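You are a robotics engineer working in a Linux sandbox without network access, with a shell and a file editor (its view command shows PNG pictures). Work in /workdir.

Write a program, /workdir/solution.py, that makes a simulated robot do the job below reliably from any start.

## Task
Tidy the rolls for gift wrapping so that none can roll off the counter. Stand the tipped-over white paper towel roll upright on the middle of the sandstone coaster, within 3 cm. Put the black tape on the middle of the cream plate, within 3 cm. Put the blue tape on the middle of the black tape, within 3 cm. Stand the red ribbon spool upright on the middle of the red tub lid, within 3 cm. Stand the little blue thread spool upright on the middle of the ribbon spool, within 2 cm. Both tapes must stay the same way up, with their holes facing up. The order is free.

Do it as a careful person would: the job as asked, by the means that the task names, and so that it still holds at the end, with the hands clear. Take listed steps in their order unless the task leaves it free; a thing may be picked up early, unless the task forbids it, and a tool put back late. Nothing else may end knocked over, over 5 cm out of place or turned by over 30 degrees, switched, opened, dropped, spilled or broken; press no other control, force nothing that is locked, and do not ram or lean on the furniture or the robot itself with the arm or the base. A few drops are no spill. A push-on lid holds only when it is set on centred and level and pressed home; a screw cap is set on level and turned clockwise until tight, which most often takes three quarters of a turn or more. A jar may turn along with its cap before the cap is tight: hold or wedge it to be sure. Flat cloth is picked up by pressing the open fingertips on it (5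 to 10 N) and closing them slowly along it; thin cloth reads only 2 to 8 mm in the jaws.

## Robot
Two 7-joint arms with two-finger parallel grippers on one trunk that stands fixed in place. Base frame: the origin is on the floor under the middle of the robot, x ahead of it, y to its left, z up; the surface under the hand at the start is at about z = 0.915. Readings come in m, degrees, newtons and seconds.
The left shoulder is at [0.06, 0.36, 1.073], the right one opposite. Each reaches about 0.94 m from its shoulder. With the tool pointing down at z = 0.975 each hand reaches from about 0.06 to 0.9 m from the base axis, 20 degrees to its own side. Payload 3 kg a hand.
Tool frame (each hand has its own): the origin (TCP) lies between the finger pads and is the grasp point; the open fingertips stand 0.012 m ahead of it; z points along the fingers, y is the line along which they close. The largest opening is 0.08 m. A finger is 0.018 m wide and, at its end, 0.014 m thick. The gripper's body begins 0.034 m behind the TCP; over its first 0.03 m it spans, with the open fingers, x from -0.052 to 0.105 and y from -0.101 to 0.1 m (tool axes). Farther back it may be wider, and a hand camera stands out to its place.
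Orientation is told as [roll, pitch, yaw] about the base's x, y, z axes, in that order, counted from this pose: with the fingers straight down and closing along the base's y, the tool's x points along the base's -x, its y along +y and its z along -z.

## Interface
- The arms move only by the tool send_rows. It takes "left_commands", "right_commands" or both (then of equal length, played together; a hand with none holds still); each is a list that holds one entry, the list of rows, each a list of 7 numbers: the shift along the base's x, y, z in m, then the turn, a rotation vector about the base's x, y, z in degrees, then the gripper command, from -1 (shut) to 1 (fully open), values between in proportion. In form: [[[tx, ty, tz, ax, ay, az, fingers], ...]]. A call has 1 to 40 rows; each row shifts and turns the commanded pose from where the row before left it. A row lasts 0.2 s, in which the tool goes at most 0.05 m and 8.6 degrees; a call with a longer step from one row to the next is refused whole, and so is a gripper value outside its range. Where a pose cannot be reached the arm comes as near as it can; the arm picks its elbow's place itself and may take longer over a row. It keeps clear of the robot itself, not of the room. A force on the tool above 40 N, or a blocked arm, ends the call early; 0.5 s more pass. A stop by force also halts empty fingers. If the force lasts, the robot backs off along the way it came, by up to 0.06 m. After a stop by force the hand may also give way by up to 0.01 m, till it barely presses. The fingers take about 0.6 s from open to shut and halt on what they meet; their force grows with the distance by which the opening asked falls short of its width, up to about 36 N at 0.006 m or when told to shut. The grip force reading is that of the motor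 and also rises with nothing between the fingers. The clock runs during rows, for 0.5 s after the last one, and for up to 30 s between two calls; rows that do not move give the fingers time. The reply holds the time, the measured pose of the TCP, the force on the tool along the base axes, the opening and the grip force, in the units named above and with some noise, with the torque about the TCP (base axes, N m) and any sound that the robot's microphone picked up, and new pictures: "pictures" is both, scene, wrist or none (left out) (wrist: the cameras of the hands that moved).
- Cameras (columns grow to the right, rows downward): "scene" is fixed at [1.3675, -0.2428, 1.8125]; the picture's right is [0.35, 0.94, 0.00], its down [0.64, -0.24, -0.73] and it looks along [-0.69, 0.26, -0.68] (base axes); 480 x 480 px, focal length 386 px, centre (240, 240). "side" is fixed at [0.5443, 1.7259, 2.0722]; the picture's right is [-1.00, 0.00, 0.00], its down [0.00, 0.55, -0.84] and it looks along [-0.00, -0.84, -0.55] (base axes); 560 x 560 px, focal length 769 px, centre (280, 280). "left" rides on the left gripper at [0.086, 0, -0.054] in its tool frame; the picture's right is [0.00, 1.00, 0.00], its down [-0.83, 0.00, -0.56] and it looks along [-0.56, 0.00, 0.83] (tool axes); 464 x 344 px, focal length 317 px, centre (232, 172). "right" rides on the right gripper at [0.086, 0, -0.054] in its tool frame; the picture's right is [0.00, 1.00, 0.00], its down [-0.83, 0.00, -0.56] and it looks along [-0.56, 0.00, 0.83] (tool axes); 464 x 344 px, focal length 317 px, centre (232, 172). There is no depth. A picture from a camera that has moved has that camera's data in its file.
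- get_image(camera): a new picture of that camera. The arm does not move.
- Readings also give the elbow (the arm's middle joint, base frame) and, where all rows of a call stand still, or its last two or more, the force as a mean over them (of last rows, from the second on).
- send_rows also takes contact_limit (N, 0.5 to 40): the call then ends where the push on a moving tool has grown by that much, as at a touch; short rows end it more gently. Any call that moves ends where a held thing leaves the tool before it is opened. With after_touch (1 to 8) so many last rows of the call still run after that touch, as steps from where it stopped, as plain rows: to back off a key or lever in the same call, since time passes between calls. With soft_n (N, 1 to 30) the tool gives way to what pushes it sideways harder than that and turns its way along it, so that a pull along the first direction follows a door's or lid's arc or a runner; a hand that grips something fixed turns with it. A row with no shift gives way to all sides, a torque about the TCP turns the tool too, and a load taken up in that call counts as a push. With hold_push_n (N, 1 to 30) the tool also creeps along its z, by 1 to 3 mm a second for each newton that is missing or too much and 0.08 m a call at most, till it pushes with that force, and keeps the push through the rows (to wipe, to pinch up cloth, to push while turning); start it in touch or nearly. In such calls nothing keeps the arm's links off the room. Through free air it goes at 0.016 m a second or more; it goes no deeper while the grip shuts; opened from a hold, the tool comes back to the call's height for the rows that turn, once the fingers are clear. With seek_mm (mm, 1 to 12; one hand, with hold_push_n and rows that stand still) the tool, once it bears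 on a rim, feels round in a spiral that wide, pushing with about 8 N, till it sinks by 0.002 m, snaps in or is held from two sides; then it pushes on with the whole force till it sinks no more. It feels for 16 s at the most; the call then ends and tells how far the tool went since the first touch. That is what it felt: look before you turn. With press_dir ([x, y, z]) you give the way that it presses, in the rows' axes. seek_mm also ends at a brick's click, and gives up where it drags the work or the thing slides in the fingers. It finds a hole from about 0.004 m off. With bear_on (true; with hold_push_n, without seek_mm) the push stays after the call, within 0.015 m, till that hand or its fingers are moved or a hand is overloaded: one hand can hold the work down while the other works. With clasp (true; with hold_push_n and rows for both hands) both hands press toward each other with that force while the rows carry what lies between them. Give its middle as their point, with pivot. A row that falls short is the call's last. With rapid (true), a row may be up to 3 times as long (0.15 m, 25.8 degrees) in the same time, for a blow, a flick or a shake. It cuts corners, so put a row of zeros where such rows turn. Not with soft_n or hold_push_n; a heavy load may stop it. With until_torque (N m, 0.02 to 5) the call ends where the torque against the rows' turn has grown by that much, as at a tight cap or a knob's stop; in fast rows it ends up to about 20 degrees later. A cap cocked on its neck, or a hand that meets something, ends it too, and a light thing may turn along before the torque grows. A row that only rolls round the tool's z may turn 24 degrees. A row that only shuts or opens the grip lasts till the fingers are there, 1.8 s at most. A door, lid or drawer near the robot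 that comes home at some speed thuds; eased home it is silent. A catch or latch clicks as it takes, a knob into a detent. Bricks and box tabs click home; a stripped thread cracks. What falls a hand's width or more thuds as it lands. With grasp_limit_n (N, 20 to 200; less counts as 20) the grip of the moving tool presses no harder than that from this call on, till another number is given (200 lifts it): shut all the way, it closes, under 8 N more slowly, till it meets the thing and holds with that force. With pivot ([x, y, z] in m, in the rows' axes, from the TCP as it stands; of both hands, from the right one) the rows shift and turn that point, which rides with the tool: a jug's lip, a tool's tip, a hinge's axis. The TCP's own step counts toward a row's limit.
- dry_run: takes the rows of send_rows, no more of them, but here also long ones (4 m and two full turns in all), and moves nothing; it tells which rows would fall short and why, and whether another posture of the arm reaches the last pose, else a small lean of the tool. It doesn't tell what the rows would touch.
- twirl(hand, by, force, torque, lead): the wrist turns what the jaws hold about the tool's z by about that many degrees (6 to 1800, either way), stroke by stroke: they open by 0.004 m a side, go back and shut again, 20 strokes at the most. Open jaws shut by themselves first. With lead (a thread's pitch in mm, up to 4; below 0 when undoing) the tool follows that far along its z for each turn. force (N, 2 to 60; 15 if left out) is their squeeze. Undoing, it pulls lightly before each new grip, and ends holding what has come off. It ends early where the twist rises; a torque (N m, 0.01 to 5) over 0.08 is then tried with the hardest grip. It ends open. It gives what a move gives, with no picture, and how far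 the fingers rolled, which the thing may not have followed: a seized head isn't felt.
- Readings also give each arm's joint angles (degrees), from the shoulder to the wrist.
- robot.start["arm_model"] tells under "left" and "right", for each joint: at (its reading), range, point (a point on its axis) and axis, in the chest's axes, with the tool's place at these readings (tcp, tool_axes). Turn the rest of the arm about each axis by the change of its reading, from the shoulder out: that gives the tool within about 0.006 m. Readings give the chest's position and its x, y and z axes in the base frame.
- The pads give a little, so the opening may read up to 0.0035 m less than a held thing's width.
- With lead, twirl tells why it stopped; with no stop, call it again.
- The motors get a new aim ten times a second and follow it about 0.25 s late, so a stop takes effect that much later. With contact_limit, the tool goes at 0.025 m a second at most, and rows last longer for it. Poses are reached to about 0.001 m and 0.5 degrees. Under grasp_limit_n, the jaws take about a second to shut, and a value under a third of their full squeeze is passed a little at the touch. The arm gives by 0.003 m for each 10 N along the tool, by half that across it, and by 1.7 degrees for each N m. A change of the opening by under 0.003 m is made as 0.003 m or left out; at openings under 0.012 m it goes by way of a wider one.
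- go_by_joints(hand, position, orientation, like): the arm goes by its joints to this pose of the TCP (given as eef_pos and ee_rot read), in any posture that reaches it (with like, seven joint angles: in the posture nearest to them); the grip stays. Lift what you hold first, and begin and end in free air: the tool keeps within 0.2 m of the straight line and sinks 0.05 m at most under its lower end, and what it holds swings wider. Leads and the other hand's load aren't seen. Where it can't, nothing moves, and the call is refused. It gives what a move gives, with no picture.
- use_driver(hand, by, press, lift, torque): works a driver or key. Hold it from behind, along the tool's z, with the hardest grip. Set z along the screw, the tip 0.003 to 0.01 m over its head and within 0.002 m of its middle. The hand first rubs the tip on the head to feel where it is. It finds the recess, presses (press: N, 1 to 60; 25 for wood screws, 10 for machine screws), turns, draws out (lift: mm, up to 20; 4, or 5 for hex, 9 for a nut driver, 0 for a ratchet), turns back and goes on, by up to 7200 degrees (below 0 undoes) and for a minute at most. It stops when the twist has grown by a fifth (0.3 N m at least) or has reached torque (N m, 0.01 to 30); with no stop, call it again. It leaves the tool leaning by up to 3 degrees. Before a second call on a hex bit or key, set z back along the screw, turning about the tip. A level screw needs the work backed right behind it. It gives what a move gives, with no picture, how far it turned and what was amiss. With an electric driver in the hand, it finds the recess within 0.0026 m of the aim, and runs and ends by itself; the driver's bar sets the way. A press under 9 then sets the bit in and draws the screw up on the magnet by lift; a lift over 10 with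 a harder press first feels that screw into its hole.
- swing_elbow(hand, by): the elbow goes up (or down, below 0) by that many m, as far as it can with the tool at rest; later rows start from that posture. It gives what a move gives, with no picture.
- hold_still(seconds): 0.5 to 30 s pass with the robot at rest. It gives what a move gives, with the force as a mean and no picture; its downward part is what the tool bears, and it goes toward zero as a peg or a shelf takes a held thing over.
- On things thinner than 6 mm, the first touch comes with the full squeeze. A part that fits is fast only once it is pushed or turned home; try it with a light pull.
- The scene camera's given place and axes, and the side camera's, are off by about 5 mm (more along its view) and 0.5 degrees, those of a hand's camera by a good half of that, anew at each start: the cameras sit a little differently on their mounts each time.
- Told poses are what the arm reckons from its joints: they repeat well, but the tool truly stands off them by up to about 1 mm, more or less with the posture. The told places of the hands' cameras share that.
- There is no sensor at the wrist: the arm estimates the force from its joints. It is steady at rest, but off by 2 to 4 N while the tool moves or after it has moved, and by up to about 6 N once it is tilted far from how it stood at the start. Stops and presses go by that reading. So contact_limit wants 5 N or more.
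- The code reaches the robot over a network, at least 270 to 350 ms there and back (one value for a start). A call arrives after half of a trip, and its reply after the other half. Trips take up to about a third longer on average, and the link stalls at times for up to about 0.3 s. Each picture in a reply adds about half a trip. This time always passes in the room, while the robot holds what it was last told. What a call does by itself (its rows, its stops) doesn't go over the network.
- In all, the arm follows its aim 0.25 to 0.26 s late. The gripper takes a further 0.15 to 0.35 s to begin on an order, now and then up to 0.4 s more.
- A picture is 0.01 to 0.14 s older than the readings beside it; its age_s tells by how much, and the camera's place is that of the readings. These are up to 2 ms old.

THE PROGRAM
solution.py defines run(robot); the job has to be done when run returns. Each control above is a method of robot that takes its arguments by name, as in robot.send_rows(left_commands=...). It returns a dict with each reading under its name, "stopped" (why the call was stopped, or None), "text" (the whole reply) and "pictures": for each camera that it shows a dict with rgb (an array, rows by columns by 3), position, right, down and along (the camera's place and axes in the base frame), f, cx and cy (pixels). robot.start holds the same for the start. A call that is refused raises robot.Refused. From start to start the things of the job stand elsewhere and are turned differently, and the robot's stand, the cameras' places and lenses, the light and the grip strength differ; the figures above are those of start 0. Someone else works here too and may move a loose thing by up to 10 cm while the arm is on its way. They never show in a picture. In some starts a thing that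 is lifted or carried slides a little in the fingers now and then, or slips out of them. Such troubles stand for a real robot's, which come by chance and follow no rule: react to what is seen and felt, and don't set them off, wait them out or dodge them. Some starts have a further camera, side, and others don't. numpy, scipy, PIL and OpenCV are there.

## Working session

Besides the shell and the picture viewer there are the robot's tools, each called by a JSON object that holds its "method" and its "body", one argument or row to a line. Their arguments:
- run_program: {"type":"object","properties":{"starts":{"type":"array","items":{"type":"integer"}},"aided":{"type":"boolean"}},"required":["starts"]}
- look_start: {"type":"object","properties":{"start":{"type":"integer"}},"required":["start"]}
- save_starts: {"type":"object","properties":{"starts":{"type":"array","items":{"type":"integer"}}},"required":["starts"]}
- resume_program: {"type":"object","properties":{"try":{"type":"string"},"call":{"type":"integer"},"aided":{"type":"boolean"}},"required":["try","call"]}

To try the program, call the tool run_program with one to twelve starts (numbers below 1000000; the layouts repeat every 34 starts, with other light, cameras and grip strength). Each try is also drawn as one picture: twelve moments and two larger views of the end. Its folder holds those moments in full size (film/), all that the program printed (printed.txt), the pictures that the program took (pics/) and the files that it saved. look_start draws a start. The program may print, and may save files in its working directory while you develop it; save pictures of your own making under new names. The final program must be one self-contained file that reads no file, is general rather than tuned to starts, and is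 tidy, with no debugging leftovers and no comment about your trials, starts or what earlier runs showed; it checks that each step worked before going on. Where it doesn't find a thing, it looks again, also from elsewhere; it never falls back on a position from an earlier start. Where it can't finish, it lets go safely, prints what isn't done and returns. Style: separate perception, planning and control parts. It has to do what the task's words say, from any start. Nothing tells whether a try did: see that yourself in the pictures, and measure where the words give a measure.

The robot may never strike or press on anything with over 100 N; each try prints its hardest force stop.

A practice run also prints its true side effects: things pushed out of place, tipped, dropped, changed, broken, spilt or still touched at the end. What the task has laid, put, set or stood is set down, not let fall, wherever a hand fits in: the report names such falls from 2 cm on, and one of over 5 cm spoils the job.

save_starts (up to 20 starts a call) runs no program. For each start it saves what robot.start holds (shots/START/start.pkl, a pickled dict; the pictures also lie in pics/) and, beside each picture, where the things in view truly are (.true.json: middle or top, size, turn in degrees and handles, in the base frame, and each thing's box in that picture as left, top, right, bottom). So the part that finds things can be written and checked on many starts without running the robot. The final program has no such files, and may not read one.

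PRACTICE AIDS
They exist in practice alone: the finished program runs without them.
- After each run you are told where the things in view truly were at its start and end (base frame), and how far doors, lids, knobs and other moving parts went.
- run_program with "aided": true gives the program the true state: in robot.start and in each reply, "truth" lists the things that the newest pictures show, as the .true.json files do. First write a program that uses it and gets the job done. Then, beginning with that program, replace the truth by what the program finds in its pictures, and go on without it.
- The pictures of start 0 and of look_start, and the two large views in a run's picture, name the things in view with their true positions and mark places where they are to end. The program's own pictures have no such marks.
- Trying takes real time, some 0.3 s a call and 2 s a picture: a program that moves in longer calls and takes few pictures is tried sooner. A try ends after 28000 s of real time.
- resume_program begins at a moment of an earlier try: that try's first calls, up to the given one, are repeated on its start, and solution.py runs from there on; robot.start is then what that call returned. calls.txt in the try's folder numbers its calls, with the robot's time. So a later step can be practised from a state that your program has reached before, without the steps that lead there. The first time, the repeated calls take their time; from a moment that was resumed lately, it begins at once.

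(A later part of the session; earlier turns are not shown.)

```bash
cd /workdir && wc src/*.py && cat src/a_common.py src/b_camera.py src/c_things.py
```

```text
   85   308  2513 src/a_common.py
  150   837  7182 src/b_camera.py
  313  1960 15430 src/c_things.py
   70   417  3684 src/d_relief.py
  167   956  8422 src/d_sight.py
  130   863  6875 src/e_arm.py
  340  2389 19050 src/f_plan.py
  102   474  4592 src/g_rig.py
  336  1533 15618 src/h_job.py
 1693  9737 83366 total
"""Tidy the gift-wrapping rolls: stand the paper towel roll on its coaster, stack the two tapes
on the plate and the two spools on the tub's lid.

The file has four parts: perception (what is where), planning (how to move), control (moving
the arms and feeling what happens) and the job, which ties them together and checks each step.
Lengths are in metres and places in the robot's base frame.
"""
import copy
import functools
import itertools
from dataclasses import dataclass, field, replace

import cv2
import numpy as np
from scipy import ndimage, optimize
from scipy.spatial.transform import Rotation

cv2.setNumThreads(1)

HANDS = ('left', 'right')
SIDE = {'left': 1, 'right': -1}
UP = np.array([0., 0., 1.])
TOOL_DOWN = np.diag([-1., 1., -1.])
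COUNTER_Z = 0.915
BARRED = 1000.


def other(hand):
    return HANDS[1 - HANDS.index(hand)]


def unit(v):
    return v / (np.linalg.norm(v, axis=-1, keepdims=True) + 1e-12)


def heading(degrees):
    """The level direction at this angle from the base's x."""
    return np.array([np.cos(np.radians(degrees)), np.sin(np.radians(degrees)), 0.])


def bearing(v):
    return float(np.degrees(np.arctan2(v[1], v[0])))


def turn(axis, degrees):
    return Rotation.from_rotvec(np.radians(degrees) * np.asarray(axis, float)).as_matrix()


def across(axis):
    """Two directions at right angles to the axis and to each other."""
    first = unit(np.cross(axis, UP if abs(axis[2]) < 0.9 else [0., 1., 0.]))
    return first, np.cross(axis, first)


def gap(a, b):
    """The level distance between two points."""
    return float(np.hypot(a[0] - b[0], a[1] - b[1]))


@dataclass(frozen=True, eq=False)
class Pose:
    """The TCP's place and the tool's axes (as columns)."""
    p: np.ndarray
    R: np.ndarray

    @staticmethod
    def from_reading(position, angles):
        R = Rotation.from_euler('xyz', angles, degrees=True).as_matrix() @ TOOL_DOWN
        return Pose(np.array(position, float), R)

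    def shifted(self, by):
        return Pose(self.p + by, self.R)

    def at_height(self, z):
        return Pose(np.array([self.p[0], self.p[1], z]), self.R)

    def to_base(self, points):
        return self.p + np.asarray(points) @ self.R.T

    def to_tool(self, points):
        return (np.asarray(points) - self.p) @ self.R

    def step_to(self, other):
        """The shift and the turn (a rotation vector in degrees) that lead to the other pose."""
        return other.p - self.p, Rotation.from_matrix(other.R @ self.R.T).as_rotvec(degrees=True)


# ======================================================================================
# Perception: cameras
# ======================================================================================

class Grid:
    """Square cells over the part of the room in which the job is done."""
    LOW, HIGH = np.array([0.14, -0.90]), np.array([1.18, 0.86])

    def __init__(self, cell):
        self.cell = cell
        self.shape = tuple(np.round((self.HIGH - self.LOW) / cell).astype(int))

    def place(self, index):
        return self.LOW + np.asarray(index) * self.cell

    def index(self, points):
        return (np.asarray(points)[..., :2] - self.LOW) / self.cell


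class Shot:
    """One picture with its camera. `usable` is False where the hand or its load is in the way."""

    def __init__(self, camera, picture):
        self.camera, self.rgb = camera, picture['rgb']
        self.origin = np.array(picture['position'], float)
        self.axes = unit(np.array([picture['right'], picture['down'], picture['along']], float))
        self.f = picture['f']
        self.centre = np.array([picture['cx'], picture['cy']]) - 0.5
        self.usable = np.ones(self.rgb.shape[:2], np.uint8)
        self.colours, self.maps = None, {}

    def remounted(self, error):
        """This shot with the camera shifted (error[:3]) and turned (error[3:]) in its own axes."""
        shot = copy.copy(self)
        shot.origin = self.origin + error[:3] @ self.axes
        shot.axes = Rotation.from_rotvec(error[3:]).as_matrix().T @ self.axes
        return shot

    def project(self, points):
        local = (points - self.origin) @ self.axes.T
        return self.centre + self.f * local[..., :2] / np.maximum(local[..., 2:], 1e-3)

    def on_level(self, pixels, z):
        """Where the rays through these pixels meet the level z."""
        flat = (pixels - self.centre) / self.f
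        rays = flat @ self.axes[:2] + self.axes[2]
        return self.origin + rays * (z - self.origin[2]) / np.minimum(rays[..., 2:], -1e-3)

    def hide(self, corners):
        """Mark the convex body with these corners as being in the way."""
        pixels = np.clip(self.project(corners), -4000, 4000).astype(np.int32)
        cv2.fillConvexPoly(self.usable, cv2.convexHull(pixels), 0)

    def hide_balls(self, centres, radii):
        depths = (centres - self.origin) @ self.axes[2]
        for centre, radius, depth in zip(centres, radii, depths):
            if depth > 2 * radius:
                cv2.circle(self.usable, self.project(centre).astype(int).tolist(), int(self.f * radius / depth), 0, -1)

    def without(self, bodies):
        """This shot with more convex bodies in the way."""
        shot = copy.copy(self)
        shot.usable, shot.maps = self.usable.copy(), {}
        for corners in bodies:
            if np.any((corners - self.origin) @ self.axes[2] > 0.01):
                shot.hide(corners)
        return shot

    def homography(self, grid, z):
        """The map from the grid's (column, row) at the level z to pixels."""
        lens = np.array([[self.f, 0, self.centre[0]], [0, self.f, self.centre[1]], [0, 0, 1]])
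        plane = np.array([[0, grid.cell, 0], [grid.cell, 0, 0], np.r_[grid.LOW, z] - self.origin])
        return lens @ self.axes @ plane.T

    def from_above(self, image, grid, z):
        """An image of this camera as it would look from straight above if it lay at the level z."""
        H = self.homography(grid, z)
        flat = cv2.warpPerspective(image, H, grid.shape[::-1],
                                   flags=cv2.INTER_LINEAR | cv2.WARP_INVERSE_MAP)
        rows, columns = np.ogrid[:grid.shape[0], :grid.shape[1]]
        flat[H[2, 1] * rows < 0.01 - H[2, 2] - H[2, 0] * columns] = 0
        return flat

    def into_picture(self, image, grid, z):
        """The reverse of from_above."""
        return cv2.warpPerspective(image, self.homography(grid, z), self.rgb.shape[1::-1])


def speckles(shot, grid, z):
    """The counter's pattern as this shot shows it from above, and where the shot covers it."""
    grey = np.sqrt(cv2.cvtColor(shot.rgb, cv2.COLOR_RGB2GRAY).astype(np.float32))
    flat = shot.from_above(cv2.GaussianBlur(grey, (0, 0), 0.6), grid, z)
    covered = shot.from_above(shot.usable * np.uint8(255), grid, z) == 255
    weight = covered.astype(np.float32)

    def smooth(sigma):
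        return (cv2.GaussianBlur(flat * weight, (0, 0), sigma)
                / (cv2.GaussianBlur(weight, (0, 0), sigma) + 1e-6))
    return (smooth(0.7) - smooth(2.5)) * weight, covered


def match_speckles(shots, grid, half=9, reach=10):
    """Patches of the counter that two shots show: rows of (shot, place in it, shot, place)."""
    flats, covers = zip(*(speckles(shot, grid, COUNTER_Z) for shot in shots))
    square = np.ones((2 * half + 1,) * 2, np.uint8)
    covers = [cv2.erode(cover.astype(np.uint8), square) for cover in covers]
    wide, matches = half + reach, []
    for i, j in itertools.product(*(range(wide, n - wide, 2 * half) for n in grid.shape)):
        spot = np.r_[grid.place((i, j)), COUNTER_Z]
        seeing = sorted((k for k in range(len(shots)) if covers[k][i, j]),
                        key=lambda k: np.linalg.norm(shots[k].origin - spot))
        for a, b in itertools.product(seeing[:2], seeing[1:]):
            patch = flats[a][i - half:i + half + 1, j - half:j + half + 1]
            if a == b or patch.std() < 0.15:
                continue
            score = cv2.matchTemplate(flats[b][i - wide:i + wide + 1, j - wide:j + wide + 1],
                                      patch, cv2.TM_CCOEFF_NORMED)
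            _, best, _, (c, r) = cv2.minMaxLoc(score)
            if best > 0.7 and 0 < min(r, c) and max(r, c) < 2 * reach:
                peak = [n + (lo - hi) / (2 * (lo + hi - 2 * best) - 1e-9) for n, (lo, _, hi) in
                        ((r, score[r - 1:r + 2, c]), (c, score[r, c - 1:c + 2]))]
                matches.append([a, *spot[:2], b, *grid.place(np.add((i, j), peak) - reach)])
    return np.array(matches).reshape(-1, 6)


def calibrate(shots):
    """Find how each camera sits on its mount, from the counter's pattern in overlapping shots."""
    cameras = sorted({shot.camera for shot in shots})
    matches = match_speckles(shots, Grid(0.003))
    owner = matches[:, [0, 3]].astype(int)
    places = np.dstack([matches[:, [1, 4]], matches[:, [2, 5]], np.full(owner.shape, COUNTER_Z)])
    pixels = [shot.project(places[owner == k]) for k, shot in enumerate(shots)]
    spread = np.array([[0.003] * 3 + [0.005] * 3 if camera in HANDS else [0.007] * 3 + [0.009] * 3
                       for camera in cameras])

    def mounts(x):
        return dict(zip(cameras, x.reshape(-1, 6) * spread))

    def misfit(x):
        errors, hits = mounts(x), np.empty_like(places)
        for k, shot in enumerate(shots):
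            hits[owner == k] = shot.remounted(errors[shot.camera]).on_level(pixels[k], COUNTER_Z)
        return np.r_[(hits[:, 0, :2] - hits[:, 1, :2]).ravel() / 0.001, x]

    x = np.zeros(spread.size)
    for scale in (4., 1.):
        x = optimize.least_squares(misfit, x, loss='cauchy', f_scale=scale, max_nfev=15).x
    return mounts(x)


# ======================================================================================
# Perception: the things of the job
# ======================================================================================

@dataclass(frozen=True)
class Kind:
    """A round thing. A tape has a card core of radius `core`; a spool has `wound` between its ends."""
    name: str
    radius: float
    height: float
    colour: str
    core: float = 0.
    wound: str = None
    wound_radius: float = 0.
    squareness: float = 2.

    @property
    def flat(self):
        return self.height < 0.3 * self.radius

    @property
    def reach(self):
        return float(np.hypot(self.radius, self.height / 2))

    @property
    def colours(self):
        return (self.colour, self.wound) if self.wound else (self.colour,)


ROLL = Kind('paper towel roll', 0.035, 0.28, 'white')
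COASTER = Kind('coaster', 0.05, 0.007, 'tan')
BLACK_TAPE = Kind('black tape', 0.0575, 0.048, 'black', core=0.041)
BLUE_TAPE = Kind('blue tape', 0.056, 0.025, 'blue', core=0.041)
PLATE = Kind('plate', 0.092, 0.018, 'cream')
RIBBON = Kind('ribbon spool', 0.034, 0.04, 'white', wound='red', wound_radius=0.031)
THREAD = Kind('thread spool', 0.0145, 0.032, 'white', wound='blue', wound_radius=0.013)
LID = Kind('tub lid', 0.081, 0.01, 'red', squareness=5.)

FLANGE = 0.003
PLATE_WELL = 0.0115
TUB_HEIGHT = 0.093


@dataclass(frozen=True, eq=False)
class Thing:
    """Where a thing is: its middle, its axis and (for the lid) its turn about that axis."""
    kind: Kind
    centre: np.ndarray
    axis: np.ndarray = field(default_factory=UP.copy)
    spin: float = 0.
    quality: float = 1.
    weight: float = 0.

    @property
    def lean(self):
        return float(np.degrees(np.arccos(min(1., abs(self.axis[2])))))

    @property
    def half_height(self):
        """How far it extends above and below its middle."""
        up = min(1., abs(self.axis[2]))
        return self.kind.height / 2 * up + self.kind.radius * np.sqrt(1 - up * up)

    @property
    def seat(self):
        """The middle of the face on which another thing can stand."""
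        return self.centre + UP * (self.half_height - (PLATE_WELL if self.kind is PLATE else 0.))

    def rims(self, margin=0., count=16):
        """Points round both of its ends."""
        angles = np.linspace(0, 2 * np.pi, count, endpoint=False)[:, None]
        a, b = across(self.axis)
        ring = (self.kind.radius + margin) * (np.cos(angles) * a + np.sin(angles) * b)
        end = self.axis * (self.kind.height / 2 + margin)
        return self.centre + np.r_[ring + end, ring - end]

    def into_tool(self, pose):
        return replace(self, centre=pose.to_tool(self.centre), axis=self.axis @ pose.R)

    def out_of_tool(self, pose):
        return replace(self, centre=pose.to_base(self.centre), axis=pose.R @ self.axis)


def ramp(x, low, high):
    return np.clip((x - low) / (high - low), 0, 1)


def counter_colour(shot):
    """The mean colour of the speckled counter in this shot; None where too little of it shows."""
    small = cv2.resize(shot.rgb, None, fx=0.5, fy=0.5, interpolation=cv2.INTER_AREA) + np.float32(1)
    mean = cv2.GaussianBlur(small, (0, 0), 5)
    grain = cv2.GaussianBlur(np.abs(small - cv2.GaussianBlur(small, (0, 0), 3))[..., 1], (0, 0), 5)
    r, g, b = np.moveaxis(mean, 2, 0)
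    speckled = ((grain > 0.09 * g) & (r > 0.98 * g) & (r < 1.3 * g) & (b > 0.68 * g) & (b < 0.9 * r)
                & (cv2.erode(shot.usable, np.ones((21, 21), np.uint8))[::2, ::2] > 0))
    return np.median(mean[speckled], axis=0) if speckled.mean() > 0.08 else None


def sort_colours(shot, counter):
    """For each colour name, how well each pixel fits it (0 to 255), relative to the counter."""
    ratio = cv2.GaussianBlur(shot.rgb, (0, 0), 0.7) / counter.astype(np.float32)
    light = ratio.mean(axis=2)
    r, g, b = np.moveaxis(ratio / (light[..., None] + 0.03), 2, 0)
    cool = b - r
    colours = {
        'white': ramp(light, 1.0, 1.5) * ramp(cool, 0.09, 0.2) * ramp(cool, 0.7, 0.5),
        'cream': ramp(light, 0.95, 1.45) * ramp(cool, 0.02, 0.09) * ramp(cool, 0.45, 0.27),
        'tan': ramp(cool, -0.12, -0.24) * ramp(g, 0.72, 0.85) * ramp(light, 0.6, 0.85),
        'blue': ramp(cool, 0.55, 0.95),
        'red': ramp(r - g, 0.6, 1.1),
        'black': ramp(light, 0.9, 0.55) * ramp(np.abs(cool - 0.25), 0.6, 0.4)}
    return {name: (255 * fit).astype(np.uint8) for name, fit in colours.items()}


def colour_map(shot, names):
    """An image with the fit to any of the named colours in one channel and `usable` in the other."""
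    if names not in shot.maps:
        fit = functools.reduce(cv2.add, (shot.colours[name] for name in names))
        shot.maps[names] = np.dstack([fit, shot.usable * np.uint8(255)])
    return shot.maps[names]


def sample(shot, names, points):
    """The fit to these colours at the points (rows by columns by 3), and which of them show."""
    pixels = np.clip(shot.project(points), -9, 9999).astype(np.float32)
    values = cv2.remap(colour_map(shot, names), pixels, None, cv2.INTER_LINEAR)
    return values[..., 0] * np.float32(1 / 255), values[..., 1] == 255


def dot(a, b):
    return np.einsum('...i,...i', a, b)


class Guesses:
    """Many guesses at the pose of a thing, to be compared with pictures all at once.

    `ground` names the colour of what it stands on: edges of that colour do not show.
    """

    def __init__(self, kind, centres, axes, spins, ground=None):
        self.kind, self.centres, self.axes, self.spins, self.ground = kind, centres, axes, spins, ground

    def thing(self, index):
        return Thing(self.kind, self.centres[index], self.axes[index], float(self.spins[index]))

    def edges(self, eye, count):
        """Yield (colours, points, tangents, a point on the coloured side, which points count)."""
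        kind, centres, axes = self.kind, self.centres[:, None], self.axes[:, None]
        to_eye = eye - centres
        axes = axes * np.where(dot(to_eye, axes) < 0, -1, 1)[..., None]
        above = dot(to_eye, axes)
        a = unit(np.cross(np.where(np.abs(axes[..., 1:2]) < 0.9, [0., 1., 0.], [1., 0., 0.]), axes))
        angles = (np.arange(count) + 0.5)[:, None] * 2 * np.pi / count
        turned = angles - np.radians(self.spins)[:, None, None]
        out = (np.cos(angles) * a + np.sin(angles) * np.cross(axes, a)) / (
            np.abs(np.cos(turned)) ** kind.squareness
            + np.abs(np.sin(turned)) ** kind.squareness) ** (1 / kind.squareness)
        tangents = np.roll(out, 1, axis=1) - np.roll(out, -1, axis=1)
        face = centres + axes * kind.height / 2
        face_shows = np.broadcast_to(above > kind.height / 2, out.shape[:2])
        side_shows = dot(to_eye, out) > kind.radius

        def outline(radius, height):
            yield centres + axes * height / 2 + radius * out, tangents, side_shows != face_shows
            yield centres - axes * height / 2 + radius * out, tangents, side_shows
            sideways = to_eye - axes * above[..., None]
            cosine = np.minimum(radius / (np.sqrt(dot(sideways, sideways)) + 1e-9), 1)[..., None]
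            steps = int(np.ceil(count * height / (2 * np.pi * radius)))
            line = centres + ((np.arange(steps) + 0.5) / steps - 0.5)[:, None] * height * axes
            for sine in np.sqrt(1 - cosine ** 2), -np.sqrt(1 - cosine ** 2):
                flank = cosine * unit(sideways) + sine * np.cross(axes, unit(sideways))
                yield line + radius * flank, axes, np.repeat(cosine[..., 0] < 0.6, steps, axis=1)

        def behind_face(points):
            rays = points - eye
            hits = eye + rays * ((kind.height / 2 - above) / (dot(rays, axes) - 1e-9))[..., None]
            return face_shows[:, :1] & (dot(hits - face, hits - face) < (kind.radius + 0.002) ** 2)

        if not kind.flat and self.ground not in kind.colours:
            for points, along, counted in outline(kind.radius, kind.height):
                yield kind.colours, points, along, centres, counted
        if kind.wound and self.ground != kind.wound:
            for points, along, counted in outline(kind.wound_radius, kind.height - 2 * FLANGE):
                yield (kind.wound,), points, along, centres, counted & ~behind_face(points)
        if kind.wound or kind.flat:
            counted = face_shows & (side_shows | (self.ground != kind.colour))
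            yield (kind.colour,), face + kind.radius * out, tangents, face, counted
        if kind.core:
            yield (kind.colour,), face + kind.core * out, tangents, face + kind.radius * out, face_shows

    def contrast(self, shot, slack, count):
        """For each guess: the mean contrast along its edges, and the share of them that shows."""
        total = shown = wanted = 0
        for colours, points, tangents, inner, counted in self.edges(shot.origin, count):
            rays = points - shot.origin
            inward = unit(np.cross(tangents, rays))
            inward *= (np.sign(dot(inward, inner - points))
                       * np.maximum(slack, 1.2 * np.sqrt(dot(rays, rays)) / shot.f))[..., None]
            inside, inside_shows = sample(shot, colours, points + inward)
            outside, outside_shows = sample(shot, colours, points - inward)
            shows = counted & inside_shows & outside_shows
            total = total + np.sum((inside - outside) * shows, axis=1)
            shown, wanted = shown + shows.sum(axis=1), wanted + counted.sum(axis=1)
        return total / (shown + 1e-6), shown / (wanted + 1e-6)

    def evidence(self, shots, slack, count):
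        """How strongly the shots speak for each guess. Some may have the thing hidden from them."""
        total = np.zeros(len(self.centres))
        for shot in shots:
            contrast, share = self.contrast(shot, slack, count)
            total += np.maximum((contrast - 0.15) * np.sqrt(share), -0.03)
        return total


def showing(shots, centre, radius):
    """The shots in which some of this ball may show."""
    def shows(shot):
        depth = (centre - shot.origin) @ shot.axes[2]
        off = np.abs(shot.project(centre) - shot.centre) - shot.centre
        return depth > -radius and (depth < radius or off.max() < 1.3 * radius * shot.f / depth)
    return [shot for shot in shots if shows(shot)]


def judged(thing, shots, ground=None):
    """The thing with its quality (its contrast in the best shot) and the weight of all evidence."""
    guess = Guesses(thing.kind, thing.centre[None], thing.axis[None], np.array([thing.spin]), ground)
    slack = min(0.003, thing.kind.radius / 9)
    fits = [guess.contrast(shot, slack, 48) for shot in shots]
    quality = max([float(contrast[0] * min(1, share[0] / 0.3)) for contrast, share in fits] + [0.])
    return replace(thing, quality=quality, weight=float(guess.evidence(shots, slack, 48)[0]))


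def refine(thing, shots, shifts, tilts=(), spread=0.008, ground=None):
    """Improve a guess by shifts along and tilts about the given directions."""
    kind, random = thing.kind, np.random.default_rng(0)
    shots = showing(shots, thing.centre, kind.reach + spread)
    shifts, tilts = np.reshape(shifts, (-1, 3)), np.reshape(tilts, (-1, 3))
    spins = kind.squareness > 2
    count = len(shifts) + len(tilts) + spins

    def guesses(x):
        tilt = x[:, len(shifts):len(shifts) + len(tilts)] @ tilts / kind.reach
        return Guesses(kind, thing.centre + x[:, :len(shifts)] @ shifts,
                       unit(thing.axis + np.cross(tilt, thing.axis)),
                       thing.spin + 2 * np.degrees(x[:, -1] / kind.reach) * spins, ground)

    mean, cover = np.zeros(count), np.eye(count) * spread ** 2
    for slack in np.geomspace(0.6 * spread, 0.001, 3 + count):
        x = np.r_[[mean], random.multivariate_normal(mean, cover, 25 * count)]
        best = x[np.argsort(-guesses(x).evidence(shots, slack, 32))[:3 * count]]
        mean, cover = best.mean(axis=0), 1.5 * np.cov(best.T) + np.eye(count) * (0.3 * slack) ** 2
    return judged(guesses(mean[None]).thing(0), shots, ground)


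def between_ends(thing, shots):
    """A long thing fits nearly as well anywhere along its axis, so its ends are sought by themselves."""
    slides = np.linspace(-0.5, 0.5, 57)[:, None] * thing.kind.height
    guesses = Guesses(thing.kind, thing.centre + slides * thing.axis, thing.axis + 0 * slides, 0 * slides[:, 0])
    return guesses.thing(np.argmax(guesses.evidence(shots, 0.005, 16)))


def promising(kind, axis, centres, shots, keep):
    """Those of the centres at which the shots best show the thing's colours, and others round it."""
    a, b = across(axis)
    ring = kind.radius * (0.5 if kind.wound else 0.85)
    if axis[2] > 0.5 and kind is not ROLL:
        inner = [ring * out + axis * kind.height / 2 for out in (a, b, -a, -b)]
        outer = [1.6 * kind.radius * out + axis * kind.height / 2 for out in (a, b, -a, -b)]
    else:
        inner = [axis * kind.height * along for along in (-0.4, -0.15, 0.15, 0.4)]
        outer = [1.6 * kind.radius * out + inner[end] for out in (a, -a) for end in (0, -1)]
    total, views = np.zeros(len(centres)), np.full(len(centres), 0.5)
    for part in np.array_split(np.arange(len(centres)), len(centres) // 10000 + 1):
        points = centres[part, None] + np.array(inner + outer)
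        for shot in shots:
            fit, shows = sample(shot, kind.colours, points)
            total[part] += (np.where(shows, fit, 0.75)[:, :4].prod(axis=1) * shows[:, :4].any(axis=1)
                            * (1.05 - np.where(shows, fit, 0.3)[:, 4:].mean(axis=1)))
            views[part] += shows[:, :4].any(axis=1)
    order = np.argsort(-total / views)[:keep]
    return centres[order[total[order] > 0.002]]


def search(kind, shots, level, middle, extent, lying=False, ground=None):
    """The best fit of a thing that stands or lies on this level near `middle`, or None."""
    step = min(0.01, kind.radius / 3.5)
    z = level + (kind.radius if lying else kind.height / 2)
    x, y = np.meshgrid(*(m + np.arange(-e, e + step / 2, step)
                         for m, e in zip(middle, np.broadcast_to(extent, 2))))
    centres = np.c_[x.ravel(), y.ravel(), np.full(x.size, z)]
    shots = showing(shots, np.r_[middle[:2], z], 1.4 * np.max(extent) + kind.reach)
    axes = [heading(a) for a in range(0, 180, 9 if kind is ROLL else 18)] if lying else [UP]
    options = []
    for axis in axes:
        kept = promising(kind, axis, centres, shots, 60 if lying else 500)
        options += [np.c_[kept, np.tile([*axis, spin], (len(kept), 1))]
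                    for spin in ((0, 22, 45, 67) if kind.squareness > 2 else (0,))]
    options = np.concatenate(options)
    if not len(options):
        return None
    guesses = Guesses(kind, options[:, :3], options[:, 3:6], options[:, 6], ground)
    scores = guesses.evidence(shots, 0.7 * step, 16)
    fits, enough = [], max(0.03, 0.5 * scores.max())
    while len(fits) < 3 and scores.max() > enough:
        guess = guesses.thing(np.argmax(scores))
        fit = refine(guess, shots, np.eye(3)[:2], [UP] * lying, 0.8 * step, ground)
        if lying and kind is ROLL:
            fit = refine(between_ends(fit, shots), shots, np.eye(3)[:2], [UP], 0.004, ground)
        fits.append(fit)
        scores[np.linalg.norm(guesses.centres - guess.centre, axis=1) < min(kind.radius, 0.03)] = -1
    return max(fits, key=lambda fit: fit.weight, default=None)
```

```bash
cd /workdir && cat src/d_relief.py src/d_sight.py
```

```text
# ======================================================================================
# Perception: everything else that stands on the counter
# ======================================================================================

def disc(radius):
    return cv2.getStructuringElement(cv2.MORPH_ELLIPSE, (2 * radius + 1,) * 2)


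def bare_counter(shots, grid):
    """For each shot, the cells in which it sees the same speckles as a shot from elsewhere."""
    flats, covers = zip(*(speckles(shot, grid, COUNTER_Z) for shot in shots))
    flats = [np.tanh(flat / (0.7 * flat[cover].std() + 1e-6)) for flat, cover in zip(flats, covers)]

    def around(image):
        return cv2.GaussianBlur(image, (0, 0), 2.5)
    strengths = [np.sqrt(around(flat * flat) + 0.02) for flat in flats]
    agreed = np.zeros((len(shots),) + grid.shape, np.uint8)
    for a, b in itertools.combinations(range(len(shots)), 2):
        if gap(shots[a].origin, shots[b].origin) > 0.11:
            same = (around(flats[a] * flats[b]) > 0.7 * strengths[a] * strengths[b]) & covers[a] & covers[b]
            agreed[[a, b]] |= cv2.morphologyEx(same.astype(np.uint8), cv2.MORPH_OPEN, disc(4))
    for mask in agreed:
        _, labels, stats, _ = cv2.connectedComponentsWithStats(mask)
        mask[stats[labels, cv2.CC_STAT_AREA] * grid.cell ** 2 < 0.007] = 0
    return agreed


def flat_paper(shots, grid):
    """The cells that look white from nearly everywhere."""
    white = sum(shot.from_above(shot.colours['white'] * shot.usable, grid, COUNTER_Z) > 128 for shot in shots)
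    views = sum(shot.from_above(shot.usable * np.uint8(255), grid, COUNTER_Z) > 128 for shot in shots)
    return (white >= 3) & (white >= 0.6 * views)


class Relief:
    """How high things may stand on each cell, apart from the things of the job.

    The room along a ray that ends on bare counter is empty. All that is left over counts as
    taken, so that clear glass is kept clear of as well.
    """
    TALLEST = 0.30

    def __init__(self, shots, things):
        fine, self.grid = Grid(0.003), Grid(0.01)
        rises = np.arange(0, self.TALLEST, 0.01, dtype=np.float32)
        empty = np.zeros((len(rises),) + self.grid.shape, bool)
        for shot, mask in zip(shots, bare_counter(shots, fine)):
            ends = shot.into_picture(cv2.erode(mask, disc(2)) * np.uint8(255), fine, COUNTER_Z)
            empty |= np.array([shot.from_above(ends, self.grid, COUNTER_Z + rise) > 200 for rise in rises])

        known = np.zeros(self.grid.shape, np.uint8)
        for thing in things:
            corners = np.round(self.grid.index(thing.rims(0.01))[:, ::-1]).astype(np.int32)
            cv2.fillConvexPoly(known, cv2.convexHull(corners), 1)
        paper = flat_paper([shot for shot in shots if shot.camera in HANDS], self.grid)
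        self.counter = (empty[0] | (known > 0)) & ~paper
        front = int(np.percentile(self.counter.argmax(axis=0)[self.counter.any(axis=0)], 40))
        self.front = self.grid.place((front, 0))[0]
        unknown = cv2.dilate(known | paper, disc(1)) == 0
        unknown[:front + 3] = False

        # Columns that reach down to the counter, then what overhangs round them.
        columns = np.where(empty.any(axis=0), rises[empty.argmax(axis=0)], rises[-1]) * unknown
        columns = cv2.morphologyEx(columns, cv2.MORPH_OPEN, disc(2))
        taken = ~empty & (rises[:, None, None] < cv2.dilate(columns, disc(2)))
        heights = (taken * (rises[:, None, None] + 0.01)).max(axis=0)
        # Slanting rays leave a pointed roof over each thing, which is cut down.
        self.heights = np.maximum(cv2.morphologyEx(heights, cv2.MORPH_OPEN, disc(4)), heights - 0.05)


# ======================================================================================
# Perception: taking pictures and keeping track of the things
# ======================================================================================

GOOD_FIT = 0.45    # the quality that a thing needs to count as found
FAIR_FIT = 0.3     # and to count as still being where it was
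ENOUGH_WEIGHT = 0.22
BASES = (PLATE, COASTER, LID, BLACK_TAPE, BLUE_TAPE, RIBBON)
MOVABLE = (BLACK_TAPE, BLUE_TAPE, RIBBON, THREAD, ROLL)
# A finger from the side: (outward from its pad, along the tool).
FINGER_OUTLINE = ((-0.002, 0.014), (0.017, 0.014), (-0.002, -0.008), (0.005, -0.034),
                  (0.03, -0.034), (0.03, -0.018))


class Cameras:
    """Takes shots that are corrected for each camera's mount and colour cast."""

    def __init__(self, rig):
        self.rig = rig
        self.fixed = [name for name in rig.reading['pictures'] if name not in HANDS]
        self.names = [*HANDS, *self.fixed]
        self.mounts, self.counter = {}, {}

    def raw(self, camera):
        shot = Shot(camera, self.rig.robot.get_image(camera=camera)['pictures'][camera])
        for hand in HANDS:
            if hand != camera:
                shot.hide_balls(*self.rig.balls(hand))
                continue
            pad = self.rig.opening(hand) / 2
            finger = np.array([[x, pad + y, z] for x in (-0.012, 0.012) for y, z in FINGER_OUTLINE])
            for side in (-1, 1):
                shot.hide(self.rig.pose(hand).to_base(finger * [1, side, 1]))
        return shot

    def corrected(self, shot):
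        shot = shot.remounted(self.mounts[shot.camera])
        usual, now = self.counter[shot.camera], counter_colour(shot)
        shot.colours = sort_colours(shot, usual if now is None else usual * now.mean() / usual.mean())
        return shot

    def take_one(self, camera):
        return self.corrected(self.raw(camera))

    def take(self, cameras):
        return [self.take_one(camera) for camera in cameras]

    def calibrated(self, shots):
        """Learn the mounts and colour casts from these raw shots, and return them corrected."""
        self.mounts = calibrate(shots)
        for camera in self.mounts:
            mine = [shot for shot in shots if shot.camera == camera]
            colours = [colour for colour in map(counter_colour, mine) if colour is not None]
            self.counter[camera] = np.median(colours or [mine[0].rgb.mean(axis=(0, 1))], axis=0)
        return [self.corrected(shot) for shot in shots]


def rests_on(thing, base):
    return (thing.kind in MOVABLE and thing.kind is not base.kind and thing.centre[2] > base.centre[2]
            and gap(thing.centre, base.centre) < base.kind.radius
            and abs(thing.centre[2] - thing.half_height - base.seat[2]) < 0.012)


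class Scene:
    """Where the things that are not in a hand were last seen, and which of them are in doubt."""

    def __init__(self, rig):
        self.rig, self.things, self.lost = rig, {}, set()

    def pile_on(self, base):
        """The things that rest on this one, or on those."""
        first = [thing for thing in self.things.values() if rests_on(thing, base)]
        return first + [thing for lower in first for thing in self.pile_on(lower)]

    def base_of(self, thing):
        return next((base for base in self.things.values() if rests_on(thing, base)), None)

    def note(self, thing):
        """Keep a sighting. What stood on the thing has moved with it; what was under it may have."""
        before = self.things.get(thing.kind)
        if before and gap(before.centre, thing.centre) > 0.015:
            for upper in self.pile_on(before):
                self.things[upper.kind] = replace(upper, centre=upper.centre + thing.centre - before.centre)
            if self.base_of(before):
                self.lost.add(self.base_of(before).kind)
        self.things[thing.kind] = thing
        self.lost.discard(thing.kind)
        return thing

    def clear_view(self, shots, kind):
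        """The shots without what is held, and without the things that stand on this one."""
        bodies = [held.rims(0.004) for held in map(self.rig.held, HANDS) if held]
        if kind in self.things:
            bodies += [thing.rims(0.002) for thing in self.pile_on(self.things[kind])]
        return [shot.without(bodies) for shot in shots]

    def ground(self, thing):
        base = self.base_of(thing)
        return base.kind.colour if base else None

    def candidates(self, kind, shots, middle, extent):
        """The best fit on the counter and on each thing there, both standing and lying."""
        if kind not in MOVABLE:
            return [search(kind, shots, COUNTER_Z + TUB_HEIGHT * (kind is LID), middle, extent)]
        above = [thing.kind for thing in self.pile_on(self.things[kind])] if kind in self.things else []
        bases = [base for base in self.things.values()
                 if base.kind in BASES and base.kind not in above + [kind] and base.lean < 20
                 and np.all(np.abs(base.centre - middle)[:2] < np.add(extent, base.kind.radius))]
        solid = [base for base in bases if base.kind.core < kind.radius]
        fits = []
        for lying in (False,) if kind.core else (False, True):
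            fit = search(kind, shots, COUNTER_Z, middle, extent, lying)
            if fit and all(gap(fit.centre, base.centre) > base.kind.radius - 0.01 for base in solid):
                fits.append(fit)
            for base in bases:
                fit = search(kind, shots, base.seat[2], base.centre, base.kind.radius, lying, base.kind.colour)
                if fit and rests_on(fit, base):
                    fits.append(fit)
        return fits

    def find(self, kind, shots, middle, extent):
        """Search a region for a thing in any posture. Returns it, or None."""
        shots = self.clear_view(shots, kind)
        fits = [fit for fit in self.candidates(kind, shots, np.r_[middle[:2], 0], extent)
                if fit and fit.quality > GOOD_FIT and fit.weight > ENOUGH_WEIGHT]
        if not fits:
            self.lost.add(kind)
            return None
        return self.note(max(fits, key=lambda fit: fit.weight))

    def track(self, kind, shots):
        """Look for a thing where it was, or slid from there. Returns it, or None."""
        known, shots = self.things[kind], self.clear_view(shots, kind)
        ground, lying = self.ground(known), known.lean > 55
        shifts = [unit(np.cross(known.axis, UP))] if lying and kind is ROLL else np.eye(3)[:2]
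        near = refine(known, shots, shifts, [UP] * lying, 0.005, ground)
        slid = search(kind, shots, known.centre[2] - known.half_height, known.centre, 0.13, lying, ground)
        if slid and slid.quality > GOOD_FIT and slid.weight > 1.25 * near.weight + 0.03:
            return self.note(slid)
        if near.quality > FAIR_FIT:
            return self.note(near)
        self.lost.add(kind)
        return None

    def look_closely(self, kind, shots):
        """Fit a thing's height and lean too, in case it has come to rest aslant on something."""
        known, shots = self.things[kind], self.clear_view(shots, kind)
        ground = self.ground(known)
        known = judged(known, shots, ground)
        free = refine(known, shots, np.eye(3), across(known.axis), 0.01, ground)
        if free.weight > 1.2 * known.weight + 0.05:
            self.things[kind] = free

    def in_hand(self, hand, shots):
        """The load as it sits in the jaws now, if it has clearly slid or turned between them."""
        pose, load = self.rig.pose(hand), self.rig.loads[hand]
        deeper = np.cross(load.axis, [0, 1, 0])
        tilts, slides, depths = np.array([(0, 0, 0), *itertools.product(
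            range(-60, 61, 3), np.linspace(-0.12, 0.12, 25), np.linspace(-0.02, 0.02, 5))]).T[..., None]
        turns = Rotation.from_rotvec(tilts * [0, 1, 0], degrees=True)
        centres, axes = turns.apply(load.centre + slides * load.axis + depths * deeper), turns.apply(load.axis)
        squeezed = replace(load.kind, radius=0.9 * load.kind.radius)
        scores = Guesses(squeezed, pose.to_base(centres), axes @ pose.R.T, 0 * tilts[:, 0]).evidence(shots, 0.006, 12)
        best = np.argmax(scores * np.where(tilts[:, 0], 0.85, 1))
        return Thing(load.kind, centres[best], axes[best]) if scores[best] > 1.25 * scores[0] + 0.1 else None
```

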